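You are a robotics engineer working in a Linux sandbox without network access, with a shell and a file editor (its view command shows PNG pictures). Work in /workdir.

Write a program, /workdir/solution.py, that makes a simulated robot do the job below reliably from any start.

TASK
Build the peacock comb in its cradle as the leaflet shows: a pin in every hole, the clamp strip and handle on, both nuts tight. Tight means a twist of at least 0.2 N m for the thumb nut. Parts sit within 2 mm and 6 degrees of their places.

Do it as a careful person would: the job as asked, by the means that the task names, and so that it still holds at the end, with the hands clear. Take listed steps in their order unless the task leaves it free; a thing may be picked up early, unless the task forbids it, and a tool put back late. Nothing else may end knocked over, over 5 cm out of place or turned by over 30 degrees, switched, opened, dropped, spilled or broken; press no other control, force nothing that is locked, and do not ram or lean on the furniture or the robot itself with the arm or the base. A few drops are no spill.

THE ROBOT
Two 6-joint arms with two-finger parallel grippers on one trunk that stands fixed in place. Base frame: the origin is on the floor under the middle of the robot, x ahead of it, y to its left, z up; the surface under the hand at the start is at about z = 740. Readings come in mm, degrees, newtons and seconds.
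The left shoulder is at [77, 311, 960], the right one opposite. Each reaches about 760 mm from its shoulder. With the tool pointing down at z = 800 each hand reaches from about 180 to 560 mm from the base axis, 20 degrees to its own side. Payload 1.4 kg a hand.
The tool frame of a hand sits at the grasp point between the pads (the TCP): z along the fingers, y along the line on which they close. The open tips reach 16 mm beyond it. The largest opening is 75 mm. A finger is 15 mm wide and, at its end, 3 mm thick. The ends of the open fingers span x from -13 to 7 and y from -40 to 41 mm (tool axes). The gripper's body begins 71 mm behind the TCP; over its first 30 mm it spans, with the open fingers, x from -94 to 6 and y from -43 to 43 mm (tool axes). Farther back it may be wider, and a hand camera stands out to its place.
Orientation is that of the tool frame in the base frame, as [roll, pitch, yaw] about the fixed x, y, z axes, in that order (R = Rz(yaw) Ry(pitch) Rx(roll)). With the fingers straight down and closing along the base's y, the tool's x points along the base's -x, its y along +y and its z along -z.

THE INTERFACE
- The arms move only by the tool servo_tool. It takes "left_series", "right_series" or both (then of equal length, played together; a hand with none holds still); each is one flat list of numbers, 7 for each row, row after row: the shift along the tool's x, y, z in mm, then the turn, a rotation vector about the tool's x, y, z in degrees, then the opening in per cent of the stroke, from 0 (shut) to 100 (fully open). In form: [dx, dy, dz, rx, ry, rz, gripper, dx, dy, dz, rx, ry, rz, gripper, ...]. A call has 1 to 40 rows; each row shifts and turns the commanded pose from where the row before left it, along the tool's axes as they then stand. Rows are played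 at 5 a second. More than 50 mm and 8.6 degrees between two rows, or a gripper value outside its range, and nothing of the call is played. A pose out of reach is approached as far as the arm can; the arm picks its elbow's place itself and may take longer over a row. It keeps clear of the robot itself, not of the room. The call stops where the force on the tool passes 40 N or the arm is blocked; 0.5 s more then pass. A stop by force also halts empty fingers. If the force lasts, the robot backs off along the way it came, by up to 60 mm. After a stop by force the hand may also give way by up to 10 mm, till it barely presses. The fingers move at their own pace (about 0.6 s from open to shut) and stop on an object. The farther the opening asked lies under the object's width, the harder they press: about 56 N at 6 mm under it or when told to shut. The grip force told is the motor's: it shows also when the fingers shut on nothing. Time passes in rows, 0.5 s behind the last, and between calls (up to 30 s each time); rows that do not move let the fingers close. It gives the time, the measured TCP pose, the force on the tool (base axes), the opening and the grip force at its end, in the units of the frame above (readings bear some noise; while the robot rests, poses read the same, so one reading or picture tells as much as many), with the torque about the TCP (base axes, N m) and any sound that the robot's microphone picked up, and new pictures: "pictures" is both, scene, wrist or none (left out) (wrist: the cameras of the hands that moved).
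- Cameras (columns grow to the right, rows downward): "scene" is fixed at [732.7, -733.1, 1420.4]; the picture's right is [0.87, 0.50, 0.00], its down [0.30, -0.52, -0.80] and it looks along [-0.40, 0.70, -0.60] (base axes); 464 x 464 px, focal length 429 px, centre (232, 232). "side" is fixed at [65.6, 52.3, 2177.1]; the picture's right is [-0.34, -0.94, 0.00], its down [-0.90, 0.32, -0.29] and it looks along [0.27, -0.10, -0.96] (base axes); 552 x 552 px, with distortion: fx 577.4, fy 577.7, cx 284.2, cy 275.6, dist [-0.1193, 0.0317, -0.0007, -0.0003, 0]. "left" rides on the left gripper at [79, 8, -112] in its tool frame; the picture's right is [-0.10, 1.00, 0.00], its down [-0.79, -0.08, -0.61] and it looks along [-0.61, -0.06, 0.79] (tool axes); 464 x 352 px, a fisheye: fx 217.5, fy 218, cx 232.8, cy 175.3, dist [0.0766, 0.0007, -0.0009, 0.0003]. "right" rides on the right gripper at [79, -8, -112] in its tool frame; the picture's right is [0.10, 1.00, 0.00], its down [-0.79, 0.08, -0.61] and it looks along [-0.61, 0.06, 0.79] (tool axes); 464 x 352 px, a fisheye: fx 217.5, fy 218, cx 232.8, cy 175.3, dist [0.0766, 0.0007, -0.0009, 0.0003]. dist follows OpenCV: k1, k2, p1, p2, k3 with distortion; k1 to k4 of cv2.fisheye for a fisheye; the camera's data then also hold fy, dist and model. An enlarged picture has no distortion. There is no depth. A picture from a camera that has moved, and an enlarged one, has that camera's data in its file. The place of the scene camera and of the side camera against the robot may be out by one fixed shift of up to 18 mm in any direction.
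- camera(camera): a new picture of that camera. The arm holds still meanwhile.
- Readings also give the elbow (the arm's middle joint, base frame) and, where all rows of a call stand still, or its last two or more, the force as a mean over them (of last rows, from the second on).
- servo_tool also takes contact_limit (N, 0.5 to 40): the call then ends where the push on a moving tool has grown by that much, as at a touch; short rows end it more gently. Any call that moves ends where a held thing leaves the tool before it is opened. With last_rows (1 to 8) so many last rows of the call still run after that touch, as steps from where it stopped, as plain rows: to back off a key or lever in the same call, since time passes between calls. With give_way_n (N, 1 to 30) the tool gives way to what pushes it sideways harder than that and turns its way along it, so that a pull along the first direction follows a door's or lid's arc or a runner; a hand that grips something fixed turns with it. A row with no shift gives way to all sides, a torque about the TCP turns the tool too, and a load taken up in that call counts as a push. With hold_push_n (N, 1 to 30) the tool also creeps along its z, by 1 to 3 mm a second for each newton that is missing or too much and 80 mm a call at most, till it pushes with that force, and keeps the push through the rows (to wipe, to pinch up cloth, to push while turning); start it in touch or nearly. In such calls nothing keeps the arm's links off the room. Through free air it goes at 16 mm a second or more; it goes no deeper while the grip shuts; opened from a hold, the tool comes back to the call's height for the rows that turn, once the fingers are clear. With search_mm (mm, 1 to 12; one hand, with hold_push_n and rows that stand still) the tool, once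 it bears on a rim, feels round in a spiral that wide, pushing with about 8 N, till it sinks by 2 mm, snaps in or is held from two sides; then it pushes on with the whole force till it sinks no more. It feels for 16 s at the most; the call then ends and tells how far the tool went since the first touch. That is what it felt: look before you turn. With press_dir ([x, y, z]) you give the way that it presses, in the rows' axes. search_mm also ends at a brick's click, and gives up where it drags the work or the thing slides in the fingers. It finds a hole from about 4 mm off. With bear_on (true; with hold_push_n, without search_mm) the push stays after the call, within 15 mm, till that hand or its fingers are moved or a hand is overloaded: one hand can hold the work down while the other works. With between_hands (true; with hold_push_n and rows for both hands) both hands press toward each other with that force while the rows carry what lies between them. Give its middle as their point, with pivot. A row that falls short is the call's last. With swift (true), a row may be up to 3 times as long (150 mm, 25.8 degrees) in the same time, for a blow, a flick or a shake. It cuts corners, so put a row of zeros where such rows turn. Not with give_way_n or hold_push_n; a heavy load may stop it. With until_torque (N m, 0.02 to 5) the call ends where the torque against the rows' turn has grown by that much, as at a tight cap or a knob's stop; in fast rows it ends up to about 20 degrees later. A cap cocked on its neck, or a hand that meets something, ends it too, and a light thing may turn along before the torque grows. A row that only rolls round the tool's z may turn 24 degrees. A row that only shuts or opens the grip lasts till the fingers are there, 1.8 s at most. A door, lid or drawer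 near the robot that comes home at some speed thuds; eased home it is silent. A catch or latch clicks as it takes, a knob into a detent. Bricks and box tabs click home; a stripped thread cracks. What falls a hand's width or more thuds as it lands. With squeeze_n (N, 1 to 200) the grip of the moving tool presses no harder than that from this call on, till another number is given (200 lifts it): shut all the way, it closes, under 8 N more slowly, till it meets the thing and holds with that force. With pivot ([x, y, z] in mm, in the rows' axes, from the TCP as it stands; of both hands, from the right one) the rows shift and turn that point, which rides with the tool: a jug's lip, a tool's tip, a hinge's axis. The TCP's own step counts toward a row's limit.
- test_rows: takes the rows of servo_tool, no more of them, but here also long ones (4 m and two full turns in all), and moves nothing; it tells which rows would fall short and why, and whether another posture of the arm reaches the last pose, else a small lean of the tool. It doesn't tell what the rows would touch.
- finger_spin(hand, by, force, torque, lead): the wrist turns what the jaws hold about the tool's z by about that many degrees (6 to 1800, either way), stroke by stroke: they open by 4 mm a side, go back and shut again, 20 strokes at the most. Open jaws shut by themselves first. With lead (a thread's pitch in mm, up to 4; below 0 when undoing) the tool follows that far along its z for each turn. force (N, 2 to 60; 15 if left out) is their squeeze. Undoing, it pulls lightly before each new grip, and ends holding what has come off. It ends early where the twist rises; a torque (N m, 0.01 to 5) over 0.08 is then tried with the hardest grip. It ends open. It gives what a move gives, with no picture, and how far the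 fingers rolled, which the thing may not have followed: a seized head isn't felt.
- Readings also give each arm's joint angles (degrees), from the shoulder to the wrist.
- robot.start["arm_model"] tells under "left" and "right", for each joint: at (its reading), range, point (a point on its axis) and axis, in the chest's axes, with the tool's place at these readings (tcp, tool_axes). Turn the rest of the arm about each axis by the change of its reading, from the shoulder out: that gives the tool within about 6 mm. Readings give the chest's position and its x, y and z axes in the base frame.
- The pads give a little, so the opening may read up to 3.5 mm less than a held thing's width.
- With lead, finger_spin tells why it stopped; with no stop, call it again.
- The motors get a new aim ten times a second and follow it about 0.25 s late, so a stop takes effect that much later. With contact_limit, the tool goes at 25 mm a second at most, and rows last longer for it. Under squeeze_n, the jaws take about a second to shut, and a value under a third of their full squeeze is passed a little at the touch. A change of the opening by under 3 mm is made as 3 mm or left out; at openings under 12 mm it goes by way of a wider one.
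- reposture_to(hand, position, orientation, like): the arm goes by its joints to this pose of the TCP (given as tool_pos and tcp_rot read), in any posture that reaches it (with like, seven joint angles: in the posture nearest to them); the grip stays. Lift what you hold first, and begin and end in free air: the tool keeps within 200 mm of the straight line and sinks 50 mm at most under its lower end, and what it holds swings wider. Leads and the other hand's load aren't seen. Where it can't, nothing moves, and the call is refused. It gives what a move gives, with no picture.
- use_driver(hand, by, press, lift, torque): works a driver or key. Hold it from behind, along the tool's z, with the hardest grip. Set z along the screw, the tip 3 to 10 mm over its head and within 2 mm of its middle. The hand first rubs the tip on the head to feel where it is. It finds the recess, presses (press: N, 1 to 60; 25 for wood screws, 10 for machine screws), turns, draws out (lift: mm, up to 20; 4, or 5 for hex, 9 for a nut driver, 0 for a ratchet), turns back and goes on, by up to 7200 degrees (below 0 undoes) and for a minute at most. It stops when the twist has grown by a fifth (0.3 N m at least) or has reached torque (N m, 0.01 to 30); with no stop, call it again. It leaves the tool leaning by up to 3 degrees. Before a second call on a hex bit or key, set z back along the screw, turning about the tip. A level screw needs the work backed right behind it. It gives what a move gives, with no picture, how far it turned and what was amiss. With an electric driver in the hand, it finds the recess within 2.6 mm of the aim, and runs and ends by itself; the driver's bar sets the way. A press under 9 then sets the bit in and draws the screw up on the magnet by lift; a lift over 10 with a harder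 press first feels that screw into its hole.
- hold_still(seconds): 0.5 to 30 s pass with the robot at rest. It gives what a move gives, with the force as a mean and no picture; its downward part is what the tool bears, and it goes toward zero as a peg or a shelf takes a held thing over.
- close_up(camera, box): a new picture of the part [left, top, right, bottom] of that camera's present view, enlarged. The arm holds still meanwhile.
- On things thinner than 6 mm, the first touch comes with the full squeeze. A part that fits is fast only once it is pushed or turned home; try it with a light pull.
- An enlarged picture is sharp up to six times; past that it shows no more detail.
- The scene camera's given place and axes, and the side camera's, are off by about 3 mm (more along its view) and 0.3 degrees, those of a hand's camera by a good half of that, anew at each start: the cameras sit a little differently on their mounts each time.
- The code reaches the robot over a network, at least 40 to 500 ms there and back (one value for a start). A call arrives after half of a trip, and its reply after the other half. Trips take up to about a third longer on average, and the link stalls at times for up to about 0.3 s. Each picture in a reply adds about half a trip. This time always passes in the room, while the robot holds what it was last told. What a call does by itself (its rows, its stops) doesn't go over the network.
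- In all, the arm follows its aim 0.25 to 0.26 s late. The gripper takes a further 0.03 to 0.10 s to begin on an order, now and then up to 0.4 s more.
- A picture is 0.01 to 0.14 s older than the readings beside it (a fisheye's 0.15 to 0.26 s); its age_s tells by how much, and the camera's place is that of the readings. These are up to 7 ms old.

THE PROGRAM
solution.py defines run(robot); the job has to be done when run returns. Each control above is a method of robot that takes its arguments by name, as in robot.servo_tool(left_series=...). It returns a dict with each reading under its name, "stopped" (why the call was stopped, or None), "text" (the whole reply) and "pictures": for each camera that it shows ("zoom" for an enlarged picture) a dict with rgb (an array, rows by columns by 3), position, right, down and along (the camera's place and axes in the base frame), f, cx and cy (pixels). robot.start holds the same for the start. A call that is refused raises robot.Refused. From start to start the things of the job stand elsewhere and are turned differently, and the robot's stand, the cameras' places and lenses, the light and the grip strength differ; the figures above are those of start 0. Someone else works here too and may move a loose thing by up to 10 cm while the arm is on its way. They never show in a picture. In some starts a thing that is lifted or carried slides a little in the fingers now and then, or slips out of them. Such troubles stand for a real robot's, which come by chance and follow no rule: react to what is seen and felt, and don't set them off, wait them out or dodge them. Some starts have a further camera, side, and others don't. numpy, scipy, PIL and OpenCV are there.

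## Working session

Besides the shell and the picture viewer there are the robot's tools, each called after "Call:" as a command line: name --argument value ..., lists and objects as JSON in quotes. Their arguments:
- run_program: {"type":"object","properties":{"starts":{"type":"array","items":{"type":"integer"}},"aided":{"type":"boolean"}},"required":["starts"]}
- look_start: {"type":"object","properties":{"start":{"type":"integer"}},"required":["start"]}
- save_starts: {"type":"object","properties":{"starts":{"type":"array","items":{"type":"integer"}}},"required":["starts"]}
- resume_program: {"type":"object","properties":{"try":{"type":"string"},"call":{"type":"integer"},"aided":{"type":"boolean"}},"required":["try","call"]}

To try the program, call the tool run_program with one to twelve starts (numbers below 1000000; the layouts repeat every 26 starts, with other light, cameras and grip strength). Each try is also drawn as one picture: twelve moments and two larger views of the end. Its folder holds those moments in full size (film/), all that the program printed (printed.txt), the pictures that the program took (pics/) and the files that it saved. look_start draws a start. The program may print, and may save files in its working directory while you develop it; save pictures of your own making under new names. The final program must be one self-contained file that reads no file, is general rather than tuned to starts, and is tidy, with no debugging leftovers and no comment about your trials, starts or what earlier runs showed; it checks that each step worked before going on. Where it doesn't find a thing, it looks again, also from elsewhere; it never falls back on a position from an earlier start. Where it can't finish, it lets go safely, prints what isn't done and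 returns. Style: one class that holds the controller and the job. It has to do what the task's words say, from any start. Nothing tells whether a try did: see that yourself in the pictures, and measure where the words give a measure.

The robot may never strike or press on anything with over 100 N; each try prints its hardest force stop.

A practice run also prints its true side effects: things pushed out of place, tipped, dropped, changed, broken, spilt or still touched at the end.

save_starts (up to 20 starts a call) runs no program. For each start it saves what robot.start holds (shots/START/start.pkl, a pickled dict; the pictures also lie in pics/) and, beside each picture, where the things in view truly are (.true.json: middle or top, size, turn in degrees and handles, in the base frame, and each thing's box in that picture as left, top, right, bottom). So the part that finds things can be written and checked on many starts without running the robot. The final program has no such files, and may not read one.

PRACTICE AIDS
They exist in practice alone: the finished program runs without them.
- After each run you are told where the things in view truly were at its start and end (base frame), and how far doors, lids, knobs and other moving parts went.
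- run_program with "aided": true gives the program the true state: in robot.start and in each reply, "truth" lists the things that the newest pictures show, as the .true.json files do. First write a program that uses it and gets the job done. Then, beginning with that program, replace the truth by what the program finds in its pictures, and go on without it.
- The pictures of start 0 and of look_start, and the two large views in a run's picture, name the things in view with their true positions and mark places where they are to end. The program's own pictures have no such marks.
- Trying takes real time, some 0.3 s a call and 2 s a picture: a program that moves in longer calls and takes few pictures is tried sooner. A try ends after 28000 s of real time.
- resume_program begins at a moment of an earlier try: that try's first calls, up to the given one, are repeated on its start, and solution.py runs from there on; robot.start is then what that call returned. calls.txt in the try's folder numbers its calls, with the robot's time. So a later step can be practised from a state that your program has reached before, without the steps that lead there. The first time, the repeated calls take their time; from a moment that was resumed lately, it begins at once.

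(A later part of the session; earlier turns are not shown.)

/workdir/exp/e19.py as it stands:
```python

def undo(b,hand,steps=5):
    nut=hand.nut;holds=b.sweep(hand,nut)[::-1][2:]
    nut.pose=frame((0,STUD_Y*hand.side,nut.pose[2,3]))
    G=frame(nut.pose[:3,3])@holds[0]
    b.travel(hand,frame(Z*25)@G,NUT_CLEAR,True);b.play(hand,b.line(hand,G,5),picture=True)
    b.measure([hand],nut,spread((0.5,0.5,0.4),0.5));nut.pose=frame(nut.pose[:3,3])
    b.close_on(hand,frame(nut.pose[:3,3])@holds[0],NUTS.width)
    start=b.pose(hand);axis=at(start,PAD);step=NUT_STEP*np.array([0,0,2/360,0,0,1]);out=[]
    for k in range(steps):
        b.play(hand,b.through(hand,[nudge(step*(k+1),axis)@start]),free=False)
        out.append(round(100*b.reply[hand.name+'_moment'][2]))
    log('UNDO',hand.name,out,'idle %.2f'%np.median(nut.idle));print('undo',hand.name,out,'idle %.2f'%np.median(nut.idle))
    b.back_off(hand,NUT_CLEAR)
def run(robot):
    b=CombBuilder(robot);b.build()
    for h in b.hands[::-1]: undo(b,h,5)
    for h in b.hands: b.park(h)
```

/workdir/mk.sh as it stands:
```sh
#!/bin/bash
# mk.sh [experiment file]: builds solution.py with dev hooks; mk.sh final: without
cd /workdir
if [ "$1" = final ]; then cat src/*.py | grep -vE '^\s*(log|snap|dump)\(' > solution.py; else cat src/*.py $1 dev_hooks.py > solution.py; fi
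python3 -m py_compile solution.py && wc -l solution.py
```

```bash
cd /workdir; awk '/SPOT 30 -225/{f=1} f' runs/053_start48/dev.txt | grep -E "PLAN|MISHAP|PUSH|!!|TRUE|SPOT|examine|measure" | awk '/TRUE/{ if (seen[$0]++) next} /examine/{ if ($0 !~ /merit 0\.(2|3|4|5|6)/) next} {print}' | cut -c1-150
```

```text
SPOT 30 -225
      TRUE thumb nut [565.0, -72.0, 760.0] 15.0 0 [753.0, 768.0] {}
      TRUE thumb nut [472.0, 111.0, 789.0] -105.0 0 [781.0, 797.0] {}
      TRUE thumb nut [479.0, -97.0, 784.0] -149.0 1 [776.0, 791.0] {}
      TRUE thumb nut [479.0, -97.0, 783.0] -149.0 1 [776.0, 791.0] {}
   measure thumb nut [ -31.96 -227.46  775.98] [-0.03  0.    1.  ] moved [ 0.79 -1.18 -0.   -0.16 -1.17 -0.  ] found 0.46 n 192 2 merit 0.46
      TRUE thumb nut [479.0, -95.0, 765.0] -149.0 0 [758.0, 773.0] {}
      TRUE thumb nut [479.0, -94.0, 762.0] -149.0 0 [754.0, 769.0] {}
      TRUE thumb nut [479.0, -94.0, 760.0] -149.0 0 [753.0, 768.0] {}
      TRUE thumb nut [542.0, -95.0, 760.0] -135.0 0 [753.0, 768.0] {}
   examine thumb nut [  26.02 -224.96  753.  ] -> [  30.42 -224.23  753.21] [ 0.08 -0.03  1.  ] merit 0.44 found 0.44 n 85
PUSH right -1 31.171310939002293 -224.50206441321575
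      TRUE thumb nut [566.0, -72.0, 760.0] 19.0 0 [753.0, 768.0] {}
      TRUE thumb nut [579.0, -97.0, 760.0] -135.0 0 [753.0, 768.0] {}
   examine thumb nut [  71.22 -225.39  753.  ] -> [  68.36 -226.95  752.68] [ 0.   -0.01  1.  ] merit 0.38 found 0.38 n 53
PLAN thumb nut DETOUR right 0.4835530248986065 42 [ 0.5   0.   -0.87] [ 0.43  0.25 -0.87] [-105. -180.  754.]
      TRUE thumb nut [566.0, -71.0, 763.0] 23.0 41 [747.0, 780.0] {}
      TRUE thumb nut [565.0, -71.0, 763.0] 22.0 40 [747.0, 780.0] {}
      TRUE thumb nut [558.0, -70.0, 760.0] 15.0 0 [753.0, 768.0] {}
      TRUE thumb nut [557.0, -70.0, 760.0] 15.0 0 [753.0, 768.0] {}
      TRUE thumb nut [579.0, -96.0, 761.0] -135.0 0 [753.0, 768.0] {}
      TRUE thumb nut [578.0, -97.0, 785.0] -135.0 0 [777.0, 792.0] {}
      TRUE thumb nut [405.0, -51.0, 781.0] -105.0 0 [774.0, 789.0] {}
   measure thumb nut [-106.39 -180.6   773.95] [ 0.   -0.01  1.  ] moved [-0.39  0.36  0.13  0.38 -0.12 -0.  ] found 0.42 n 199 2 merit 0.42
      TRUE thumb nut [406.0, -50.0, 764.0] -105.0 0 [756.0, 771.0] {}
      TRUE thumb nut [405.0, -50.0, 761.0] -105.0 1 [753.0, 768.0] {}
      TRUE thumb nut [405.0, -50.0, 760.0] -105.0 0 [753.0, 768.0] {}
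   examine thumb nut [-105.22 -181.31  753.  ] -> [-106.21 -179.75  753.48] [ 0.01 -0.03  1.  ] merit 0.41 found 0.41 n 146
PLAN thumb nut direct left 0.00909201081210599 42 [ 0.26 -0.24 -0.94] [ 0.37  0.   -0.93] [  0. 108. 838.]
   measure thumb nut [-106.25 -179.96  753.37] [ 0.03 -0.05  1.  ] moved [-0.04 -0.22 -0.11  1.16  1.51  0.03] found 0.26 n 202 1 merit 0.26
   measure thumb nut [-106.08 -179.97  753.38] [ 0.03 -0.05  1.  ] moved [ 0.17 -0.01  0.02  0.01  0.   -0.  ] found 0.26 n 222 1 merit 0.26
      TRUE thumb nut [406.0, -51.0, 761.0] -105.0 0 [753.0, 768.0] {}
      TRUE thumb nut [405.0, -50.0, 786.0] -105.0 0 [779.0, 794.0] {}
      TRUE thumb nut [405.0, -49.0, 853.0] -105.0 0 [846.0, 861.0] {}
      TRUE thumb nut [407.0, 129.0, 782.0] -91.0 3 [773.0, 790.0] {}
   measure thumb nut [-103.07   -1.9   773.95] [-0.01  0.02  1.  ] moved [ 1.63 -1.24 -0.35 -1.1  -0.94 -0.  ] found 0.37 n 193 1 merit 0.37
      TRUE thumb nut [405.0, 130.0, 764.0] -90.0 2 [756.0, 773.0] {}
      TRUE thumb nut [403.0, 131.0, 761.0] -90.0 2 [753.0, 769.0] {}
      TRUE thumb nut [403.0, 131.0, 760.0] -90.0 0 [753.0, 768.0] {}
```

```bash
cd /workdir; cp -r src old/src_054; ./mk.sh exp/e19.py; cat sum.sh tmp/total.py
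```

```text
1714 solution.py
#!/bin/bash
for d in /workdir/runs/$1_*; do echo "== $(basename $d) $(tail -1 $d/printed.txt | cut -c1-150) | $(grep STATE $d/dev.txt | tail -1)"; grep -E "MISHAP|DETOUR|!!|Traceback|Error" $d/dev.txt | sed 's/  */ /g' | cut -c1-150 | head -${2:-8}; done
import sys,pickle,re,numpy as np
def nut(things,side):
    ns=[t for t in things if t['name']=='thumb nut' and t['centre'][2]>830]
    bar=[t['centre'][1] for t in things if t['name'] in('clamp strip','comb handle')]
    ns=[t for t in ns if bar and (t['centre'][1]-bar[0])*side>0]
    return ns[0] if ns else None
for run in sys.argv[1:]:
    D=pickle.load(open(f'/workdir/runs/{run}/log.pkl','rb'));tr=[d for d in D if d['kind']=='truth']
    S=[];raw=[];U={}
    for l in open(f'/workdir/runs/{run}/dev.txt'):
        m=re.match(r'#(\d+) (\w) t\d+ rows (\d+) at \[(.*?)\] err \[(.*?)\].* F \[(.*?)\] \[(.*?)\] gap (\S+) (\S+)',l)
        if m and float(m[9])>20 and 22<float(m[8])<27:
            if m[3]=='0': raw=[];a=int(m[1])
            else: raw.append(round(100*float(m[7].split(',')[2])));b=int(m[1])
        if l.startswith('STROKE'): S.append((l.split()[1][0],a,b,raw,float(l.split()[2])))
        if l.startswith('UNDO'): U[l.split()[1][0]]=min(raw)
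    tot=dict(l=0,r=0);hist=dict(l=[],r=[]);steps=dict(l=[],r=[]);last={};phase=[]
    for h,a,b,raw,by in S:
        side=1 if h=='l' else -1
        before=[x for x in (nut(d['things'],side) for d in tr if d['n']<=a) if x];after=[x for x in (nut(d['things'],side) for d in tr if d['n']>b) if x]
        y0=last.get(h,before[-1]['yaw']);last[h]=after[0]['yaw']
        tot[h]+=(y0-after[0]['yaw']+120)%360-120
        hist[h].append((tot[h],after[0]['foot_top_z'][0],after[0]['centre'][2],after[0]['foot_top_z'][1]))
        if phase and phase[-1][0]==h: phase[-1]=(h,tot[h])
        else: phase.append((h,tot[h]))
    # thread height at zero turn, from the rounded heights
    z0={}
    for h in 'lr':
        H=np.array(hist[h]);H=H[H[:,0]<H[-1,0]-300]
        z0[h]=np.mean(np.r_[H[:,1],H[:,2]-7.5,H[:,3]-15]+np.tile(H[:,0],3)/360)
    print(run[1:3]+run[9:].rjust(4),'z0 %.2f %.2f'%(z0['l'],z0['r']),' '.join('%s%d'%(h,t) for h,t in phase[:4]),'| end turn',int(tot['l']),int(tot['r']),'z %.2f %.2f'%(z0['l']-tot['l']/360,z0['r']-tot['r']/360),'undo',U.get('l'),U.get('r'))
```

Call:
run_program --starts '[178,180,183,173,186,191,177,187,195,172]' --aided true

```text
start 178: the program ran to its end; ended at 1781 s after 867 calls; force stops 0; side effects: none; picture: runs/054_start178/film.png
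truly, at the start (base frame, mm): comb pin middle [531.0, 330.0, 788.0], turned -90.0 degrees; comb pin middle [531.0, 372.0, 788.0], turned -90.0 degrees; comb pin middle [531.0, 414.0, 788.0], turned -90.0 degrees; comb pin middle [531.0, 456.0, 788.0], turned -90.0 degrees; comb pin middle [531.0, -70.0, 788.0], turned -90.0 degrees; comb pin middle [531.0, -112.0, 788.0], turned -90.0 degrees; comb pin middle [531.0, -154.0, 788.0], turned -90.0 degrees; comb pin middle [531.0, -196.0, 788.0], turned -90.0 degrees; clamp strip middle [406.0, 330.0, 765.0], turned -90.0 degrees; comb handle middle [402.0, -204.0, 775.0], turned 108.0 degrees; thumb nut middle [473.0, 462.0, 760.0], turned 35.0 degrees; thumb nut middle [480.0, -213.0, 760.0], turned -125.0 degrees
truly, at the end (base frame, mm): comb pin middle [500.0, 207.0, 790.0], turned -104.0 degrees; comb pin middle [500.0, 163.0, 790.0], turned -119.0 degrees; comb pin middle [522.0, 141.0, 790.0], turned -119.0 degrees; comb pin middle [521.0, 185.0, 790.0], turned -119.0 degrees; comb pin middle [500.0, 119.0, 790.0], turned -59.0 degrees; comb pin middle [500.0, 76.0, 790.0], turned -74.0 degrees; comb pin middle [523.0, 54.0, 790.0], turned -44.0 degrees; comb pin middle [522.0, 97.0, 790.0], turned -60.0 degrees; clamp strip middle [511.0, 130.0, 825.0], turned 90.0 degrees; comb handle middle [512.0, 130.0, 851.0], turned 90.0 degrees; thumb nut middle [510.0, 238.0, 839.0], turned -3.0 degrees; thumb nut middle [512.0, 22.0, 839.0], turned -180.0 degrees; comb bar middle [511.0, 130.0, 821.0], turned -90.0 degrees; kit board middle [481.0, 130.0, 773.0], turned -90.0 degrees
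The comb is built and both nuts are tight.
undo right [-38, -37, -32, -30, -31] idle 0.07
undo left [-40, -38, -33, -25, -21] idle 0.06

start 180: the program ran to its end; ended at 1992 s after 1027 calls; force stops 0; side effects: none; picture: runs/054_start180/film.png
truly, at the start (base frame, mm): comb pin middle [531.0, 230.0, 788.0], turned -90.0 degrees; comb pin middle [531.0, 272.0, 788.0], turned -90.0 degrees; comb pin middle [531.0, 314.0, 788.0], turned -90.0 degrees; comb pin middle [531.0, 356.0, 788.0], turned -90.0 degrees; comb pin middle [531.0, -170.0, 788.0], turned -90.0 degrees; comb pin middle [531.0, -212.0, 788.0], turned -90.0 degrees; comb pin middle [531.0, -254.0, 788.0], turned -90.0 degrees; comb pin middle [531.0, -296.0, 788.0], turned -90.0 degrees; clamp strip middle [406.0, 230.0, 765.0], turned -90.0 degrees; comb handle middle [359.0, -246.0, 775.0], turned 112.0 degrees; thumb nut middle [503.0, -131.0, 760.0], turned -30.0 degrees; thumb nut middle [342.0, 27.0, 760.0], turned 90.0 degrees; comb bar middle [511.0, 30.0, 821.0], turned -90.0 degrees; kit board middle [481.0, 30.0, 773.0], turned -90.0 degrees
truly, at the end (base frame, mm): comb pin middle [500.0, 107.0, 790.0], turned -105.0 degrees; comb pin middle [500.0, 63.0, 790.0], turned -120.0 degrees; comb pin middle [522.0, 41.0, 790.0], turned -120.0 degrees; comb pin middle [522.0, 85.0, 790.0], turned -119.0 degrees; comb pin middle [500.0, 19.0, 790.0], turned -74.0 degrees; comb pin middle [500.0, -25.0, 790.0], turned -74.0 degrees; comb pin middle [523.0, -47.0, 790.0], turned -74.0 degrees; comb pin middle [522.0, -3.0, 790.0], turned -60.0 degrees; clamp strip middle [511.0, 30.0, 825.0], turned -90.0 degrees; comb handle middle [511.0, 30.0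, 851.0], turned -90.0 degrees; thumb nut middle [512.0, -78.0, 839.0], turned -84.0 degrees; thumb nut middle [510.0, 138.0, 839.0], turned 97.0 degrees
The comb is built and both nuts are tight.
undo right [-34, -32, -30, -33, -26] idle 0.06
undo left [-28, -38, -26, -23, -18] idle 0.04

start 183: the program ran to its end; ended at 1675 s after 846 calls; force stops 0; side effects: none; picture: runs/054_start183/film.png
truly, at the start (base frame, mm): comb pin middle [531.0, 180.0, 788.0], turned -90.0 degrees; comb pin middle [531.0, 222.0, 788.0], turned -90.0 degrees; comb pin middle [531.0, 264.0, 788.0], turned -90.0 degrees; comb pin middle [531.0, 306.0, 788.0], turned -90.0 degrees; comb pin middle [531.0, -220.0, 788.0], turned -90.0 degrees; comb pin middle [531.0, -262.0, 788.0], turned -90.0 degrees; comb pin middle [531.0, -304.0, 788.0], turned -90.0 degrees; comb pin middle [531.0, -346.0, 788.0], turned -90.0 degrees; clamp strip middle [406.0, 180.0, 765.0], turned -90.0 degrees; comb handle middle [450.0, -450.0, 760.0], turned -8.0 degrees; thumb nut middle [336.0, 202.0, 760.0], turned 86.0 degrees; thumb nut middle [495.0, -203.0, 760.0], turned -40.0 degrees; comb bar middle [511.0, -20.0, 821.0], turned -90.0 degrees; kit board middle [481.0, -20.0, 773.0], turned -90.0 degrees
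truly, at the end (base frame, mm): comb pin middle [500.0, 57.0, 790.0], turned -104.0 degrees; comb pin middle [500.0, 13.0, 790.0], turned -105.0 degrees; comb pin middle [522.0, -8.0, 790.0], turned -119.0 degrees; comb pin middle [521.0, 35.0, 790.0], turned -120.0 degrees; comb pin middle [500.0, -31.0, 790.0], turned -75.0 degrees; comb pin middle [500.0, -74.0, 790.0], turned -60.0 degrees; comb pin middle [522.0, -96.0, 790.0], turned -75.0 degrees; comb pin middle [522.0, -53.0, 790.0], turned -60.0 degrees; clamp strip middle [511.0, -20.0, 825.0], turned -89.0 degrees; comb handle middle [511.0, -19.0, 851.0], turned 90.0 degrees; thumb nut middle [510.0, 88.0, 839.0], turned 67.0 degrees; thumb nut middle [512.0, -128.0, 839.0], turned -96.0 degrees
The comb is built and both nuts are tight.
undo right [-28, -5, -33, -40, -39] idle 0.05
undo left [-41, -39, -32, -27, -22] idle 0.05

start 173: the program ran to its end; ended at 1926 s after 837 calls; force stops 0; side effects: none; picture: runs/054_start173/film.png
truly, at the start (base frame, mm): comb pin middle [531.0, 130.0, 788.0], turned -90.0 degrees; comb pin middle [531.0, 172.0, 788.0], turned -90.0 degrees; comb pin middle [531.0, 214.0, 788.0], turned -90.0 degrees; comb pin middle [531.0, 256.0, 788.0], turned -90.0 degrees; comb pin middle [531.0, -270.0, 788.0], turned -90.0 degrees; comb pin middle [531.0, -312.0, 788.0], turned -90.0 degrees; comb pin middle [531.0, -354.0, 788.0], turned -90.0 degrees; comb pin middle [531.0, -396.0, 788.0], turned -90.0 degrees; clamp strip middle [406.0, 130.0, 765.0], turned -90.0 degrees; comb handle middle [302.0, -217.0, 751.0], turned 91.0 degrees; thumb nut middle [358.0, -14.0, 760.0], turned -8.0 degrees; thumb nut middle [465.0, -136.0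, 760.0], turned 36.0 degrees; comb bar middle [511.0, -70.0, 821.0], turned -90.0 degrees; kit board middle [481.0, -70.0, 773.0], turned -90.0 degrees
truly, at the end (base frame, mm): comb pin middle [500.0, 6.0, 790.0], turned -104.0 degrees; comb pin middle [500.0, -38.0, 790.0], turned -104.0 degrees; comb pin middle [522.0, -60.0, 790.0], turned -120.0 degrees; comb pin middle [522.0, -16.0, 790.0], turned -104.0 degrees; comb pin middle [500.0, -82.0, 790.0], turned -60.0 degrees; comb pin middle [500.0, -126.0, 790.0], turned -60.0 degrees; comb pin middle [523.0, -147.0, 790.0], turned -75.0 degrees; comb pin middle [522.0, -104.0, 790.0], turned -45.0 degrees; clamp strip middle [511.0, -70.0, 825.0], turned -89.0 degrees; comb handle middle [511.0, -70.0, 851.0], turned -89.0 degrees; thumb nut middle [510.0, 38.0, 839.0], turned -11.0 degrees; thumb nut middle [512.0, -178.0, 839.0], turned -42.0 degrees
The comb is built and both nuts are tight.
undo right [-30, -41, -41, -36, -36] idle 0.05
undo left [-29, -51, -40, -31, -26] idle 0.07

start 186: the program ran to its end; ended at 1661 s after 835 calls; force stops 0; side effects: none; picture: runs/054_start186/film.png
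truly, at the start (base frame, mm): comb pin middle [531.0, 180.0, 788.0], turned -90.0 degrees; comb pin middle [531.0, 222.0, 788.0], turned -90.0 degrees; comb pin middle [531.0, 264.0, 788.0], turned -90.0 degrees; comb pin middle [531.0, 306.0, 788.0], turned -90.0 degrees; comb pin middle [531.0, -220.0, 788.0], turned -90.0 degrees; comb pin middle [531.0, -262.0, 788.0], turned -90.0 degrees; comb pin middle [531.0, -304.0, 788.0], turned -90.0 degrees; comb pin middle [531.0, -346.0, 788.0], turned -90.0 degrees; clamp strip middle [406.0, 180.0, 765.0], turned -90.0 degrees; comb handle middle [406.0, -220.0, 775.0], turned -90.0 degrees; thumb nut middle [466.0, -125.0, 760.0], turned 28.0 degrees; thumb nut middle [321.0, -119.0, 752.0], turned 163.0 degrees
truly, at the end (base frame, mm): comb pin middle [500.0, 57.0, 790.0], turned -105.0 degrees; comb pin middle [500.0, 13.0, 790.0], turned -105.0 degrees; comb pin middle [522.0, -9.0, 790.0], turned -119.0 degrees; comb pin middle [521.0, 36.0, 790.0], turned -119.0 degrees; comb pin middle [500.0, -30.0, 790.0], turned -75.0 degrees; comb pin middle [500.0, -75.0, 790.0], turned -60.0 degrees; comb pin middle [523.0, -97.0, 790.0], turned -74.0 degrees; comb pin middle [522.0, -52.0, 790.0], turned -60.0 degrees; clamp strip middle [511.0, -20.0, 825.0], turned -89.0 degrees; comb handle middle [511.0, -19.0, 851.0], turned -89.0 degrees; thumb nut middle [512.0, -128.0, 839.0], turned -37.0 degrees; thumb nut middle [510.0, 88.0, 839.0], turned 68.0 degrees
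The comb is built and both nuts are tight.
undo right [-24, -14, -37, -35, -34] idle 0.05
undo left [-43, -38, -34, -25, -22] idle 0.06

start 191: the program ran to its end; ended at 1737 s after 820 calls; force stops 0; side effects: none; picture: runs/054_start191/film.png
truly, at the start (base frame, mm): comb pin middle [531.0, 280.0, 788.0], turned -90.0 degrees; comb pin middle [531.0, 322.0, 788.0], turned -90.0 degrees; comb pin middle [531.0, 364.0, 788.0], turned -90.0 degrees; comb pin middle [531.0, 406.0, 788.0], turned -90.0 degrees; comb pin middle [531.0, -120.0, 788.0], turned -90.0 degrees; comb pin middle [531.0, -162.0, 788.0], turned -90.0 degrees; comb pin middle [531.0, -204.0, 788.0], turned -90.0 degrees; comb pin middle [531.0, -246.0, 788.0], turned -90.0 degrees; clamp strip middle [406.0, 280.0, 765.0], turned -90.0 degrees; comb handle middle [445.0, -235.0, 775.0], turned -87.0 degrees; thumb nut middle [336.0, 314.0, 760.0], turned -117.0 degrees; thumb nut middle [317.0, 79.0, 747.0], turned -85.0 degrees
truly, at the end (base frame, mm): comb pin middle [500.0, 157.0, 790.0], turned -104.0 degrees; comb pin middle [500.0, 113.0, 790.0], turned -120.0 degrees; comb pin middle [522.0, 91.0, 790.0], turned -120.0 degrees; comb pin middle [522.0, 135.0, 790.0], turned -120.0 degrees; comb pin middle [500.0, 69.0, 790.0], turned -60.0 degrees; comb pin middle [500.0, 25.0, 790.0], turned -74.0 degrees; comb pin middle [523.0, 3.0, 790.0], turned -90.0 degrees; comb pin middle [522.0, 47.0, 790.0], turned -61.0 degrees; clamp strip middle [511.0, 80.0, 825.0], turned -90.0 degrees; comb handle middle [511.0, 80.0, 851.0], turned -90.0 degrees; thumb nut middle [512.0, -28.0, 839.0], turned 111.0 degrees; thumb nut middle [510.0, 188.0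, 839.0], turned -109.0 degrees
The comb is built and both nuts are tight.
undo right [-19, -45, -43, -40, -37] idle 0.06
undo left [-49, -43, -37, -31, -30] idle 0.06

start 177: the program ran to its end; ended at 1760 s after 897 calls; force stops 0; side effects: none; picture: runs/054_start177/film.png
truly, at the start (base frame, mm): comb pin middle [531.0, 230.0, 788.0], turned -90.0 degrees; comb pin middle [531.0, 272.0, 788.0], turned -90.0 degrees; comb pin middle [531.0, 314.0, 788.0], turned -90.0 degrees; comb pin middle [531.0, 356.0, 788.0], turned -90.0 degrees; comb pin middle [531.0, -170.0, 788.0], turned -90.0 degrees; comb pin middle [531.0, -212.0, 788.0], turned -90.0 degrees; comb pin middle [531.0, -254.0, 788.0], turned -90.0 degrees; comb pin middle [531.0, -296.0, 788.0], turned -90.0 degrees; clamp strip middle [406.0, 230.0, 765.0], turned -90.0 degrees; comb handle middle [493.0, -380.0, 770.0], turned -22.0 degrees; thumb nut middle [460.0, -204.0, 760.0], turned -24.0 degrees; thumb nut middle [317.0, 107.0, 747.0], turned 40.0 degrees
truly, at the end (base frame, mm): comb pin middle [500.0, 106.0, 790.0], turned -105.0 degrees; comb pin middle [500.0, 63.0, 790.0], turned -119.0 degrees; comb pin middle [500.0, 19.0, 790.0], turned -60.0 degrees; comb pin middle [501.0, -26.0, 790.0], turned -75.0 degrees; comb pin middle [523.0, -47.0, 790.0], turned -74.0 degrees; comb pin middle [522.0, -3.0, 790.0], turned -60.0 degrees; clamp strip middle [511.0, 29.0, 825.0], turned -90.0 degrees; comb handle middle [511.0, 30.0, 851.0], turned 90.0 degrees; thumb nut middle [512.0, -78.0, 839.0], turned -91.0 degrees; thumb nut middle [510.0, 138.0, 839.0], turned 35.0 degrees
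The comb is built and both nuts are tight.
undo right [-16, -39, -35, -42, -34] idle 0.05
undo left [-44, -37, -32, -23, -19] idle 0.05

start 187: the program ran to its end; ended at 1740 s after 1004 calls; force stops 0; side effects: none; picture: runs/054_start187/film.png
truly, at the start (base frame, mm): comb pin middle [531.0, 130.0, 788.0], turned -90.0 degrees; comb pin middle [531.0, 172.0, 788.0], turned -90.0 degrees; comb pin middle [531.0, 214.0, 788.0], turned -90.0 degrees; comb pin middle [531.0, 256.0, 788.0], turned -90.0 degrees; comb pin middle [531.0, -270.0, 788.0], turned -90.0 degrees; comb pin middle [531.0, -312.0, 788.0], turned -90.0 degrees; comb pin middle [531.0, -354.0, 788.0], turned -90.0 degrees; comb pin middle [531.0, -396.0, 788.0], turned -90.0 degrees; clamp strip middle [406.0, 130.0, 765.0], turned -90.0 degrees; comb handle middle [336.0, -291.0, 770.0], turned -109.0 degrees; thumb nut middle [315.0, 63.0, 753.0], turned 90.0 degrees; thumb nut middle [469.0, 118.0, 760.0], turned -108.0 degrees; comb bar middle [511.0, -70.0, 821.0], turned -90.0 degrees; kit board middle [481.0, -70.0, 773.0], turned -90.0 degrees
truly, at the end (base frame, mm): comb pin middle [500.0, 6.0, 790.0], turned -104.0 degrees; comb pin middle [500.0, -38.0, 790.0], turned -105.0 degrees; comb pin middle [522.0, -59.0, 790.0], turned -120.0 degrees; comb pin middle [522.0, -15.0, 790.0], turned -119.0 degrees; comb pin middle [500.0, -82.0, 790.0], turned -60.0 degrees; comb pin middle [500.0, -126.0, 790.0], turned -74.0 degrees; comb pin middle [522.0, -147.0, 790.0], turned -60.0 degrees; comb pin middle [522.0, -103.0, 790.0], turned -60.0 degrees; clamp strip middle [511.0, -70.0, 825.0], turned -90.0 degrees; comb handle middle [511.0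, -70.0, 851.0], turned -90.0 degrees; thumb nut middle [511.0, 37.0, 839.0], turned 140.0 degrees; thumb nut middle [512.0, -179.0, 839.0], turned 151.0 degrees
The comb is built and both nuts are tight.
undo right [-38, -39, -31, -35, -27] idle 0.05
undo left [-15, -46, -43, -37, -24] idle 0.05

start 195: the program ran to its end; ended at 1569 s after 818 calls; force stops 0; side effects: none; picture: runs/054_start195/film.png
truly, at the start (base frame, mm): comb pin middle [531.0, 230.0, 788.0], turned -90.0 degrees; comb pin middle [531.0, 272.0, 788.0], turned -90.0 degrees; comb pin middle [531.0, 314.0, 788.0], turned -90.0 degrees; comb pin middle [531.0, 356.0, 788.0], turned -90.0 degrees; comb pin middle [531.0, -170.0, 788.0], turned -90.0 degrees; comb pin middle [531.0, -212.0, 788.0], turned -90.0 degrees; comb pin middle [531.0, -254.0, 788.0], turned -90.0 degrees; comb pin middle [531.0, -296.0, 788.0], turned -90.0 degrees; clamp strip middle [406.0, 230.0, 765.0], turned -90.0 degrees; comb handle middle [381.0, -220.0, 775.0], turned -88.0 degrees; thumb nut middle [317.0, 29.0, 747.0], turned -23.0 degrees; thumb nut middle [464.0, -139.0, 760.0], turned -64.0 degrees; comb bar middle [511.0, 30.0, 821.0], turned -90.0 degrees; kit board middle [481.0, 30.0, 773.0], turned -90.0 degrees
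truly, at the end (base frame, mm): comb pin middle [499.0, 106.0, 790.0], turned -105.0 degrees; comb pin middle [500.0, 63.0, 790.0], turned -119.0 degrees; comb pin middle [522.0, 41.0, 790.0], turned -120.0 degrees; comb pin middle [521.0, 85.0, 790.0], turned -119.0 degrees; comb pin middle [500.0, 19.0, 790.0], turned -75.0 degrees; comb pin middle [500.0, -25.0, 790.0], turned -74.0 degrees; comb pin middle [522.0, -47.0, 790.0], turned -75.0 degrees; comb pin middle [522.0, -3.0, 790.0], turned -60.0 degrees; clamp strip middle [511.0, 29.0, 825.0], turned -89.0 degrees; comb handle middle [511.0, 30.0, 851.0], turned -89.0 degrees; thumb nut middle [510.0, 138.0, 839.0], turned -46.0 degrees; thumb nut middle [512.0, -78.0, 839.0], turned -115.0 degrees
The comb is built and both nuts are tight.
undo right [-37, -38, -35, -29, -26] idle 0.06
undo left [-42, -38, -32, -26, -22] idle 0.06

start 172: the program ran to its end; ended at 1934 s after 837 calls; force stops 0; side effects: none; picture: runs/054_start172/film.png
truly, at the start (base frame, mm): comb pin middle [531.0, 130.0, 788.0], turned -90.0 degrees; comb pin middle [531.0, 172.0, 788.0], turned -90.0 degrees; comb pin middle [531.0, 214.0, 788.0], turned -90.0 degrees; comb pin middle [531.0, 256.0, 788.0], turned -90.0 degrees; comb pin middle [531.0, -270.0, 788.0], turned -90.0 degrees; comb pin middle [531.0, -312.0, 788.0], turned -90.0 degrees; comb pin middle [531.0, -354.0, 788.0], turned -90.0 degrees; comb pin middle [531.0, -396.0, 788.0], turned -90.0 degrees; clamp strip middle [406.0, 130.0, 765.0], turned -90.0 degrees; comb handle middle [332.0, -192.0, 770.0], turned 76.0 degrees; thumb nut middle [469.0, 119.0, 760.0], turned 131.0 degrees; thumb nut middle [475.0, -411.0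, 760.0], turned -96.0 degrees; comb bar middle [511.0, -70.0, 821.0], turned -90.0 degrees; kit board middle [481.0, -70.0, 773.0], turned -90.0 degrees
truly, at the end (base frame, mm): comb pin middle [500.0, 7.0, 790.0], turned -105.0 degrees; comb pin middle [500.0, -37.0, 790.0], turned -104.0 degrees; comb pin middle [500.0, -81.0, 790.0], turned -60.0 degrees; comb pin middle [500.0, -125.0, 790.0], turned -60.0 degrees; comb pin middle [523.0, -146.0, 790.0], turned -74.0 degrees; comb pin middle [522.0, -102.0, 790.0], turned -45.0 degrees; clamp strip middle [511.0, -70.0, 825.0], turned -90.0 degrees; comb handle middle [511.0, -69.0, 851.0], turned 90.0 degrees; thumb nut middle [510.0, 38.0, 839.0], turned 102.0 degrees; thumb nut middle [512.0, -178.0, 839.0], turned -136.0 degrees
The comb is built and both nuts are tight.
undo right [-46, -40, -31, -31, -29] idle 0.06
undo left [-10, -39, -33, -27, -19] idle 0.05
```

```bash
cd /workdir; ./sum.sh 054 8; python3 - <<'E'
import re,numpy as np,glob
for d in sorted(glob.glob('/workdir/runs/054_*')):
  n=0
  for l in open(d+'/dev.txt'):
    m=re.match(r'#(\d+) (\w) t\d+ rows (\d+) at \[(.*?)\] err \[(.*?)\].* F \[(.*?)\]',l)
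    if m and (np.linalg.norm(np.array(m[6].split(','),float))>11 or np.linalg.norm(np.array(m[5].split(),float)[:3])>8):
        n+=1
        if n<4: print(d[-8:],re.sub(r'dq \[.*?\]','',l)[:150].rstrip())
  print(d[-8:],n)
E
```

```text
== 054_start172 undo left [-10, -39, -33, -27, -19] idle 0.05 | STATE 811 cpu 91 real 1582
== 054_start173 undo left [-29, -51, -40, -31, -26] idle 0.07 | STATE 810 cpu 112 real 1543
 !! call 794 servo_tool None ["left hand out of reach, approached as far as the arm can: row 1 (row 1: the arm can't take that pose from this posture;
== 054_start177 undo left [-44, -37, -32, -23, -19] idle 0.05 | STATE 870 cpu 116 real 1515
PLAN thumb nut DETOUR left 1.2955396394301626 42 [ 0.07 0.2 -0.98] [-0.03 0. -1. ] [-55. 280. 754.]
 !! call 803 servo_tool None ["left hand out of reach, approached as far as the arm can: row 1 (row 1: the arm can't take that pose from this posture;
== 054_start178 undo left [-40, -38, -33, -25, -21] idle 0.06 | STATE 840 cpu 113 real 1534
== 054_start180 undo left [-28, -38, -26, -23, -18] idle 0.04 | STATE 1000 cpu 161 real 1666
 !! call 276 servo_tool stopped in row 7 (left hand): the held thing left the tool; the commanded pose is now the measured one ['stopped in row 7 (lef
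MISHAP the clamp strip slipped out of the fingers
MISHAP the handle does not go in
== 054_start183 undo left [-41, -39, -32, -27, -22] idle 0.05 | STATE 819 cpu 134 real 1478
PLAN handle DETOUR right 2.781127652350884 38 [ 0.3 0.25 -0.92] [ 0.27 0.26 -0.93] [-138.81 -90. 764.94]
 !! call 308 servo_tool stopped in row 5 (right hand): the held thing left the tool; the commanded pose is now the measured one ['stopped in row 5 (ri
MISHAP the handle slipped out of the fingers
 !! call 750 servo_tool None ["right hand out of reach, approached as far as the arm can: row 1 (row 1: the arm can't take that pose from this posture
== 054_start186 undo left [-43, -38, -34, -25, -22] idle 0.06 | STATE 807 cpu 119 real 1417
 !! call 294 servo_tool stopped in row 6 (right hand): the held thing left the tool; the commanded pose is now the measured one ['stopped in row 6 (ri
MISHAP the handle slipped out of the fingers
PLAN thumb nut DETOUR left 2.3933824823004692 42 [ 0.18 -0.22 -0.96] [ 0. 0.56 -0.83] [-105. 178.75 755.05]
MISHAP the thumb nut is not where it was
== 054_start187 undo left [-15, -46, -43, -37, -24] idle 0.05 | STATE 977 cpu 136 real 1506
PLAN thumb nut DETOUR right 1.5156358141580841 42 [ 0.15 0. -0.99] [-0. -0.48 -0.87] [-105. -82.81 761.24]
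MISHAP the fingers do not get to the thumb nut
 !! call 927 servo_tool None ["right hand out of reach, approached as far as the arm can: row 1 (row 1: the arm can't take that pose from this posture
== 054_start191 undo left [-49, -43, -37, -31, -30] idle 0.06 | STATE 792 cpu 109 real 1476
 !! call 734 servo_tool None ["left hand out of reach, approached as far as the arm can: row 1 (row 1: the arm can't take that pose from this posture;
== 054_start195 undo left [-42, -38, -32, -26, -22] idle 0.06 | STATE 791 cpu 113 real 1324
PLAN thumb nut DETOUR left 1.0659173655215604 42 [ 0.17 -0.13 -0.98] [ 0.1 0. -0.99] [-55. 280. 754.]
start172 #4 l t18 rows 22 at [-130.9  133.3  936.1] err [-0.9 13.3 -3.9 -1.4  2.7 -1.7]  F [-2.9, 2.0, -1.2] [0.03, -0.01, -0.02] gap 75.0 0.0
start172 1
start173 #4 l t18 rows 22 at [-136.6  123.4  936.8] err [-6.6  3.4 -3.2 -0.5  1.  -1.2]  F [-2.6, 2.5, -0.7] [0.01, 0.03, -0.04] gap 75.2 0.1
start173 1
start177 #9 r t30 rows 21 at [-124.6 -136.1  932.9] err [  5.4 -16.1  -7.1  -3.6   6.4  -0.3]  F [-2.5, -2.4, -0.3] [-0.01, 0.05, 0.03] gap 75.1 0.0
start177 #76 r t145 rows 9 at [  22.  -198.2  868.6] err [ 7.6  3.3  3.4  0.7 -0.6  0.3]  F [-0.8, 0.0, 0.7] [-0.04, -0.02, 0.05] gap 25.9 0.1
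start177 #284 l t470 rows 5 at [  3.3   3.2 855.7] err [ 4.2 -2.6  8.  -0.9 -1.3 -0.1]  F [-4.8, 2.3, 1.2] [-0.11, -0.04, -0.01] gap 37.0 51.7
start177 3
start178 #4 l t14 rows 14 at [-137.5  121.9  942.2] err [-7.5  1.9  2.2 -2.1 -0.9  6.7]  F [-0.8, 0.0, 1.0] [0.01, -0.01, -0.01] gap 74.9 0.0
start178 #9 r t30 rows 24 at [-131.6 -127.1  935.1] err [-1.6 -7.1 -4.9 -0.1  3.2 -0.9]  F [-2.6, -2.8, -1.4] [0.0, 0.02, 0.01] gap 74.9 0.1
start178 #282 l t473 rows 5 at [  2.5   2.2 860.4] err [ 2.8 -0.9  7.9 -0.4 -1.  -0.1]  F [-4.2, 2.4, 2.2] [0.0, -0.02, -0.01] gap 37.1 57.4
start178 3
start180 #326 l t520 rows 6 at [  1.5   5.  850.3] err [ 3.2 -1.5 10.8 -0.5 -1.2  0. ]  F [-4.9, 1.6, 2.2] [0.24, 0.03, 0.02] gap 37.0 50.8
start180 #386 r t609 rows 5 at [  0.6  -1.7 890.8] err [ 3.   1.9  8.4  0.6 -0.9  0. ]  F [-4.2, -2.6, 0.2] [-0.15, -0.03, -0.01] gap 19.4 50.6
start180 #403 r t625 rows 6 at [  0.6  -1.2 890. ] err [ 2.   1.4  7.7  0.7 -0.9  0. ]  F [-2.4, -1.8, -0.2] [0.04, 0.03, 0.03] gap 19.4 51.3
start180 5
start183 #9 r t31 rows 19 at [-135.3 -109.   938.6] err [-5.3 11.  -1.4  0.9 -1.3 -0.9]  F [-3.0, -1.4, -0.3] [0.0, 0.05, 0.01] gap 75.0 0.2
start183 1
start186 0
start187 #4 l t16 rows 22 at [-133.2  111.6  942.4] err [-3.2 -8.4  2.4  0.6 -3.   1.1]  F [-2.2, 2.7, -0.6] [-0.01, 0.01, -0.01] gap 74.9 0.0
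start187 #300 r t431 rows 5 at [  2.7  -1.  857.6] err [ 2.7  2.8  7.2  1.  -0.9  0.2]  F [-2.6, -1.8, 0.5] [0.08, 0.04, 0.03] gap 37.2 58.1
start187 #366 r t473 rows 5 at [  4.   -1.7 857.6] err [ 3.7  2.   7.2  0.6 -1.2  0.1]  F [-3.8, -1.6, 1.8] [0.1, -0.04, 0.03] gap 37.2 57.5
start187 3
start191 #9 r t30 rows 23 at [-127.5 -123.5  932.6] err [ 2.5 -3.5 -7.4  0.8  3.3 -4.5]  F [-2.5, -2.3, -0.2] [0.0, -0.03, 0.04] gap 74.9 0.0
start191 1
start195 #4 l t16 rows 19 at [-139.3  117.1  935.9] err [-9.3 -2.9 -4.1 -1.6 -0.2  1.8]  F [-2.6, 2.2, -1.0] [-0.03, 0.08, -0.04] gap 74.9 0.2
start195 #9 r t31 rows 21 at [-139.2 -116.4  938.1] err [-9.2  3.6 -1.9 -0.6 -1.9 -0.1]  F [-2.8, -2.3, -0.2] [0.03, 0.04, 0.07] gap 74.9 0.1
start195 2
```

```bash
cd /workdir; grep -h "out of reach" runs/054_start173/dev.txt | cut -c1-400; grep -B5 -A8 "out of reach" runs/054_start173/dev.txt | grep -v "out of reach" | cut -c1-200; echo; grep -c "out of reach" runs/04[48]_*/dev.txt | tr '\n' ' '; echo;  grep -B14 -A3 "do not get to" runs/054_start187/dev.txt | cut -c1-200
```

```text
  !! call 794 servo_tool None ["left hand out of reach, approached as far as the arm can: row 1 (row 1: the arm can't take that pose from this posture; short by 0.0 mm and 3.0 degrees)"]
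#790 l t1806 rows 0 at [ -4.3 106.6 854.8] err [ 0.   0.2  0.1  0.1  0.  -0.2] dq  F [0.2, 0.6, 0.5] [-0.08, -0.02, 0.04] gap 24.8 55.2
#791 l t1808 rows 1 at [ -3.1 107.3 854.3] err [ 1.3  0.1 -0.4 -0.3 -0.3  1.5] dq [-0.4 -2.3  4.4 -5.  -2.8 -8.5] F [2.7, -2.4, 0.6] [-0.07, -0.1, 0.25] gap 24.4 55.1
#792 l t1810 rows 1 at [ -2.6 107.6 854.3] err [ 1.9 -0.2 -0.4 -0.5 -0.4  2.4] dq [-0.5 -2.   3.8 -4.3 -3.7 -9.7] F [3.3, -3.5, 0.5] [-0.03, -0.04, 0.38] gap 24.0 54.4
#793 l t1812 rows 1 at [ -2.  107.9 854.2] err [ 2.5 -0.6 -0.5 -0.8 -0.4  3.1] dq [ -0.6  -1.7   3.2  -3.5  -4.3 -10.4] F [2.8, -4.2, -0.7] [-0.01, 0.04, 0.54] gap 24.4 54.6
STROKE l 21 [0.12 0.25 0.4 ] z 831.73
#794 l t1814 rows 0 at [ -1.8 108.4 854.1] err [ 0.2  0.5 -0.1  0.1 -0.1  0.2] dq  F [0.7, -1.5, -0.2] [0.0, 0.01, 0.07] gap 38.4 0.0
   look#796 l wide [-0.2  -0.09 -0.07  0.01 -0.03 -0.06] found 0.68 n 536 
#796 l t1818 rows 3 at [ -4.5 106.1 853.9] err [-0.3 -0.5  0.7 -0.2 -0.2 -0.2] dq [ 1.6  4.9 -9.5 11.9  8.6 22.4] F [-2.0, 1.6, -0.7] [-0.06, 0.05, -0.04] gap 38.4 0.0
#797 l t1819 rows 0 at [ -4.6 106.1 854.1] err [-0.1 -0.   0.1 -0.   0.   0. ] dq  F [-2.0, 2.1, -1.3] [-0.02, 0.0, -0.02] gap 38.4 0.1
   look#798 l wide [-0.35 -0.07 -0.04 -0.    0.01 -0.02] found 0.73 n 518 
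#798 l t1822 rows 3 at [ -5.2 106.8 891.5] err [-0.6  0.6 -2.6  0.2  0.2 -0. ] dq [-0.  -0.8 -7.6  8.4 -0.  -0. ] F [-0.5, -0.4, -1.3] [-0.03, 0.0, -0.01] gap 38.4 0.0
SWEEP right 6.161444748731994 18 [ 0.02  0.37 -0.93]
   travel room 13.3

runs/044_start115/dev.txt:0 runs/044_start130/dev.txt:0 runs/044_start144/dev.txt:1 runs/044_start156/dev.txt:1 runs/044_start157/dev.txt:0 runs/044_start160/dev.txt:0 runs/044_start161/dev.txt:0 runs/044_start165/dev.txt:0 runs/044_start168/dev.txt:0 runs/044_start81/dev.txt:0 runs/048_start20/dev.txt:0 runs/048_start21/dev.txt:2 runs/048_start22/dev.txt:2 runs/048_start24/dev.txt:0 runs/048_start43/dev.txt:2 runs/048_start47/dev.txt:2 runs/048_start48/dev.txt:0 runs/048_start50/dev.txt:0 runs/048_start74/dev.txt:0 runs/048_start76/dev.txt:0 
   sits 215.8682743646716 -84.61218169639994 4.8854418565893
PLAN thumb nut direct left 2.331219961544136 42 [ 0.33 -0.37 -0.87] [ 0.48 -0.28 -0.83] [  0. 108. 838.]
   travel room 20.0
   look#486 l wide [ 0.71  0.81 -0.4   0.01  0.05 -0.03] found 0.71 n 419 
#486 l t623 rows 17 at [-103.7  -76.1  815.4] err [ 2.3  0.   1.5 -0.2 -0.1  0.1] dq [ 18.   49.8 -33.  -32.7  -5.2 -17. ] F [-2.9, 3.7, 1.0] [0.02, -0.01, 0.03] gap 42.0 0.0
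   look#487 l zoom [-0.12 -0.   -0.17  0.    0.02 -0.  ] found 0.46 n 10 UNSURE
   measure thumb nut [-104.58  -80.3   753.4 ] [ 0.05 -0.02  1.  ] moved [ 0.2   0.43  0.02 -0.09 -1.61 -0.03] found 0.38 n 200 1 merit 0.38
   snap 116 thumb nut
#488 l t625 rows 1 at [-108.5  -76.6  800. ] err [-1.8 -0.6 -1.8 -0.1  0.5 -0. ] dq [ 0.7 -0.5  4.5 -4.9  1.4 -0.1] F [2.5, -3.2, -1.7] [0.02, 0.06, 0.0] gap 42.0 0.1
   look#489 l wide [ 0.37  0.03 -0.09 -0.1  -0.02 -0.22] found 0.62 n 448 
#489 l t627 rows 1 at [-104.9  -79.7  796.2] err [ 2.2 -3.3  6.5 -1.1 -0.6 -0.2] dq [ 0.   0.9  0.8 -1.9  0.4 -0.2] F [0.1, -1.2, 1.9] [0.02, 0.03, 0.02] gap 42.0 0.0
#490 l t628 rows 0 at [-104.8  -79.6  796.6] err [ 0.   0.1  0.4 -0.  -0.   0. ] dq  F [-0.3, -1.1, 0.8] [-0.02, 0.04, 0.07] gap 42.0 0.0
   look#491 l wide [-0.53  0.14 -0.65  0.05  0.1  -0.08] found 0.71 n 435 
#491 l t630 rows 3 at [-104.   -78.1  836.1] err [-0.3  0.4 -0.5  0.2  0.2 -0. ] dq [-0.2 -2.9 -3.8  6.8 -0.1 -0.2] F [-1.7, 0.7, -1.4] [-0.02, 0.0, 0.02] gap 42.0 0.1
MISHAP the fingers do not get to the thumb nut
   sits 215.39214522140227 -84.59645904942568 3.3327011961512523
PLAN thumb nut direct right 2.547099519737918 42 [ 0.58  0.19 -0.79] [ 0.62  0.17 -0.77] [  0. 108. 838.]
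   travel room 20.0
```

```bash
cd /workdir && ls && cat mk.sh && wc -l src/*.py && grep -n "close_in" src/*.py
```

```text
__pycache__
base.py
dev_hooks.py
dv.py
exp
f.sh
geo.py
kin.py
mk.sh
mont.py
old
pics
runs
shots
show.sh
solution.py
src
start0
sub.py
sum.sh
tmp
#!/bin/bash
# mk.sh [experiment file]: builds solution.py with dev hooks; mk.sh final: without
cd /workdir
if [ "$1" = final ]; then cat src/*.py | grep -vE '^\s*(log|snap|dump)\(' > solution.py; else cat src/*.py $1 dev_hooks.py > solution.py; fi
python3 -m py_compile solution.py && wc -l solution.py
  155 src/a_core.py
  162 src/b_kit.py
  292 src/c_vision.py
  125 src/d_arm.py
  281 src/e_ctrl.py
  604 src/f_job.py
 1619 total
src/f_job.py:282:    def close_in(self, hand, thing, hold, out, distance, picture=False):
src/f_job.py:298:        self.close_in(hand, thing, way.hold, out, 28)
src/f_job.py:299:        self.close_in(hand, thing, way.hold, out, 16, True)
src/f_job.py:301:        self.close_in(hand, thing, way.hold, out, 1)
```

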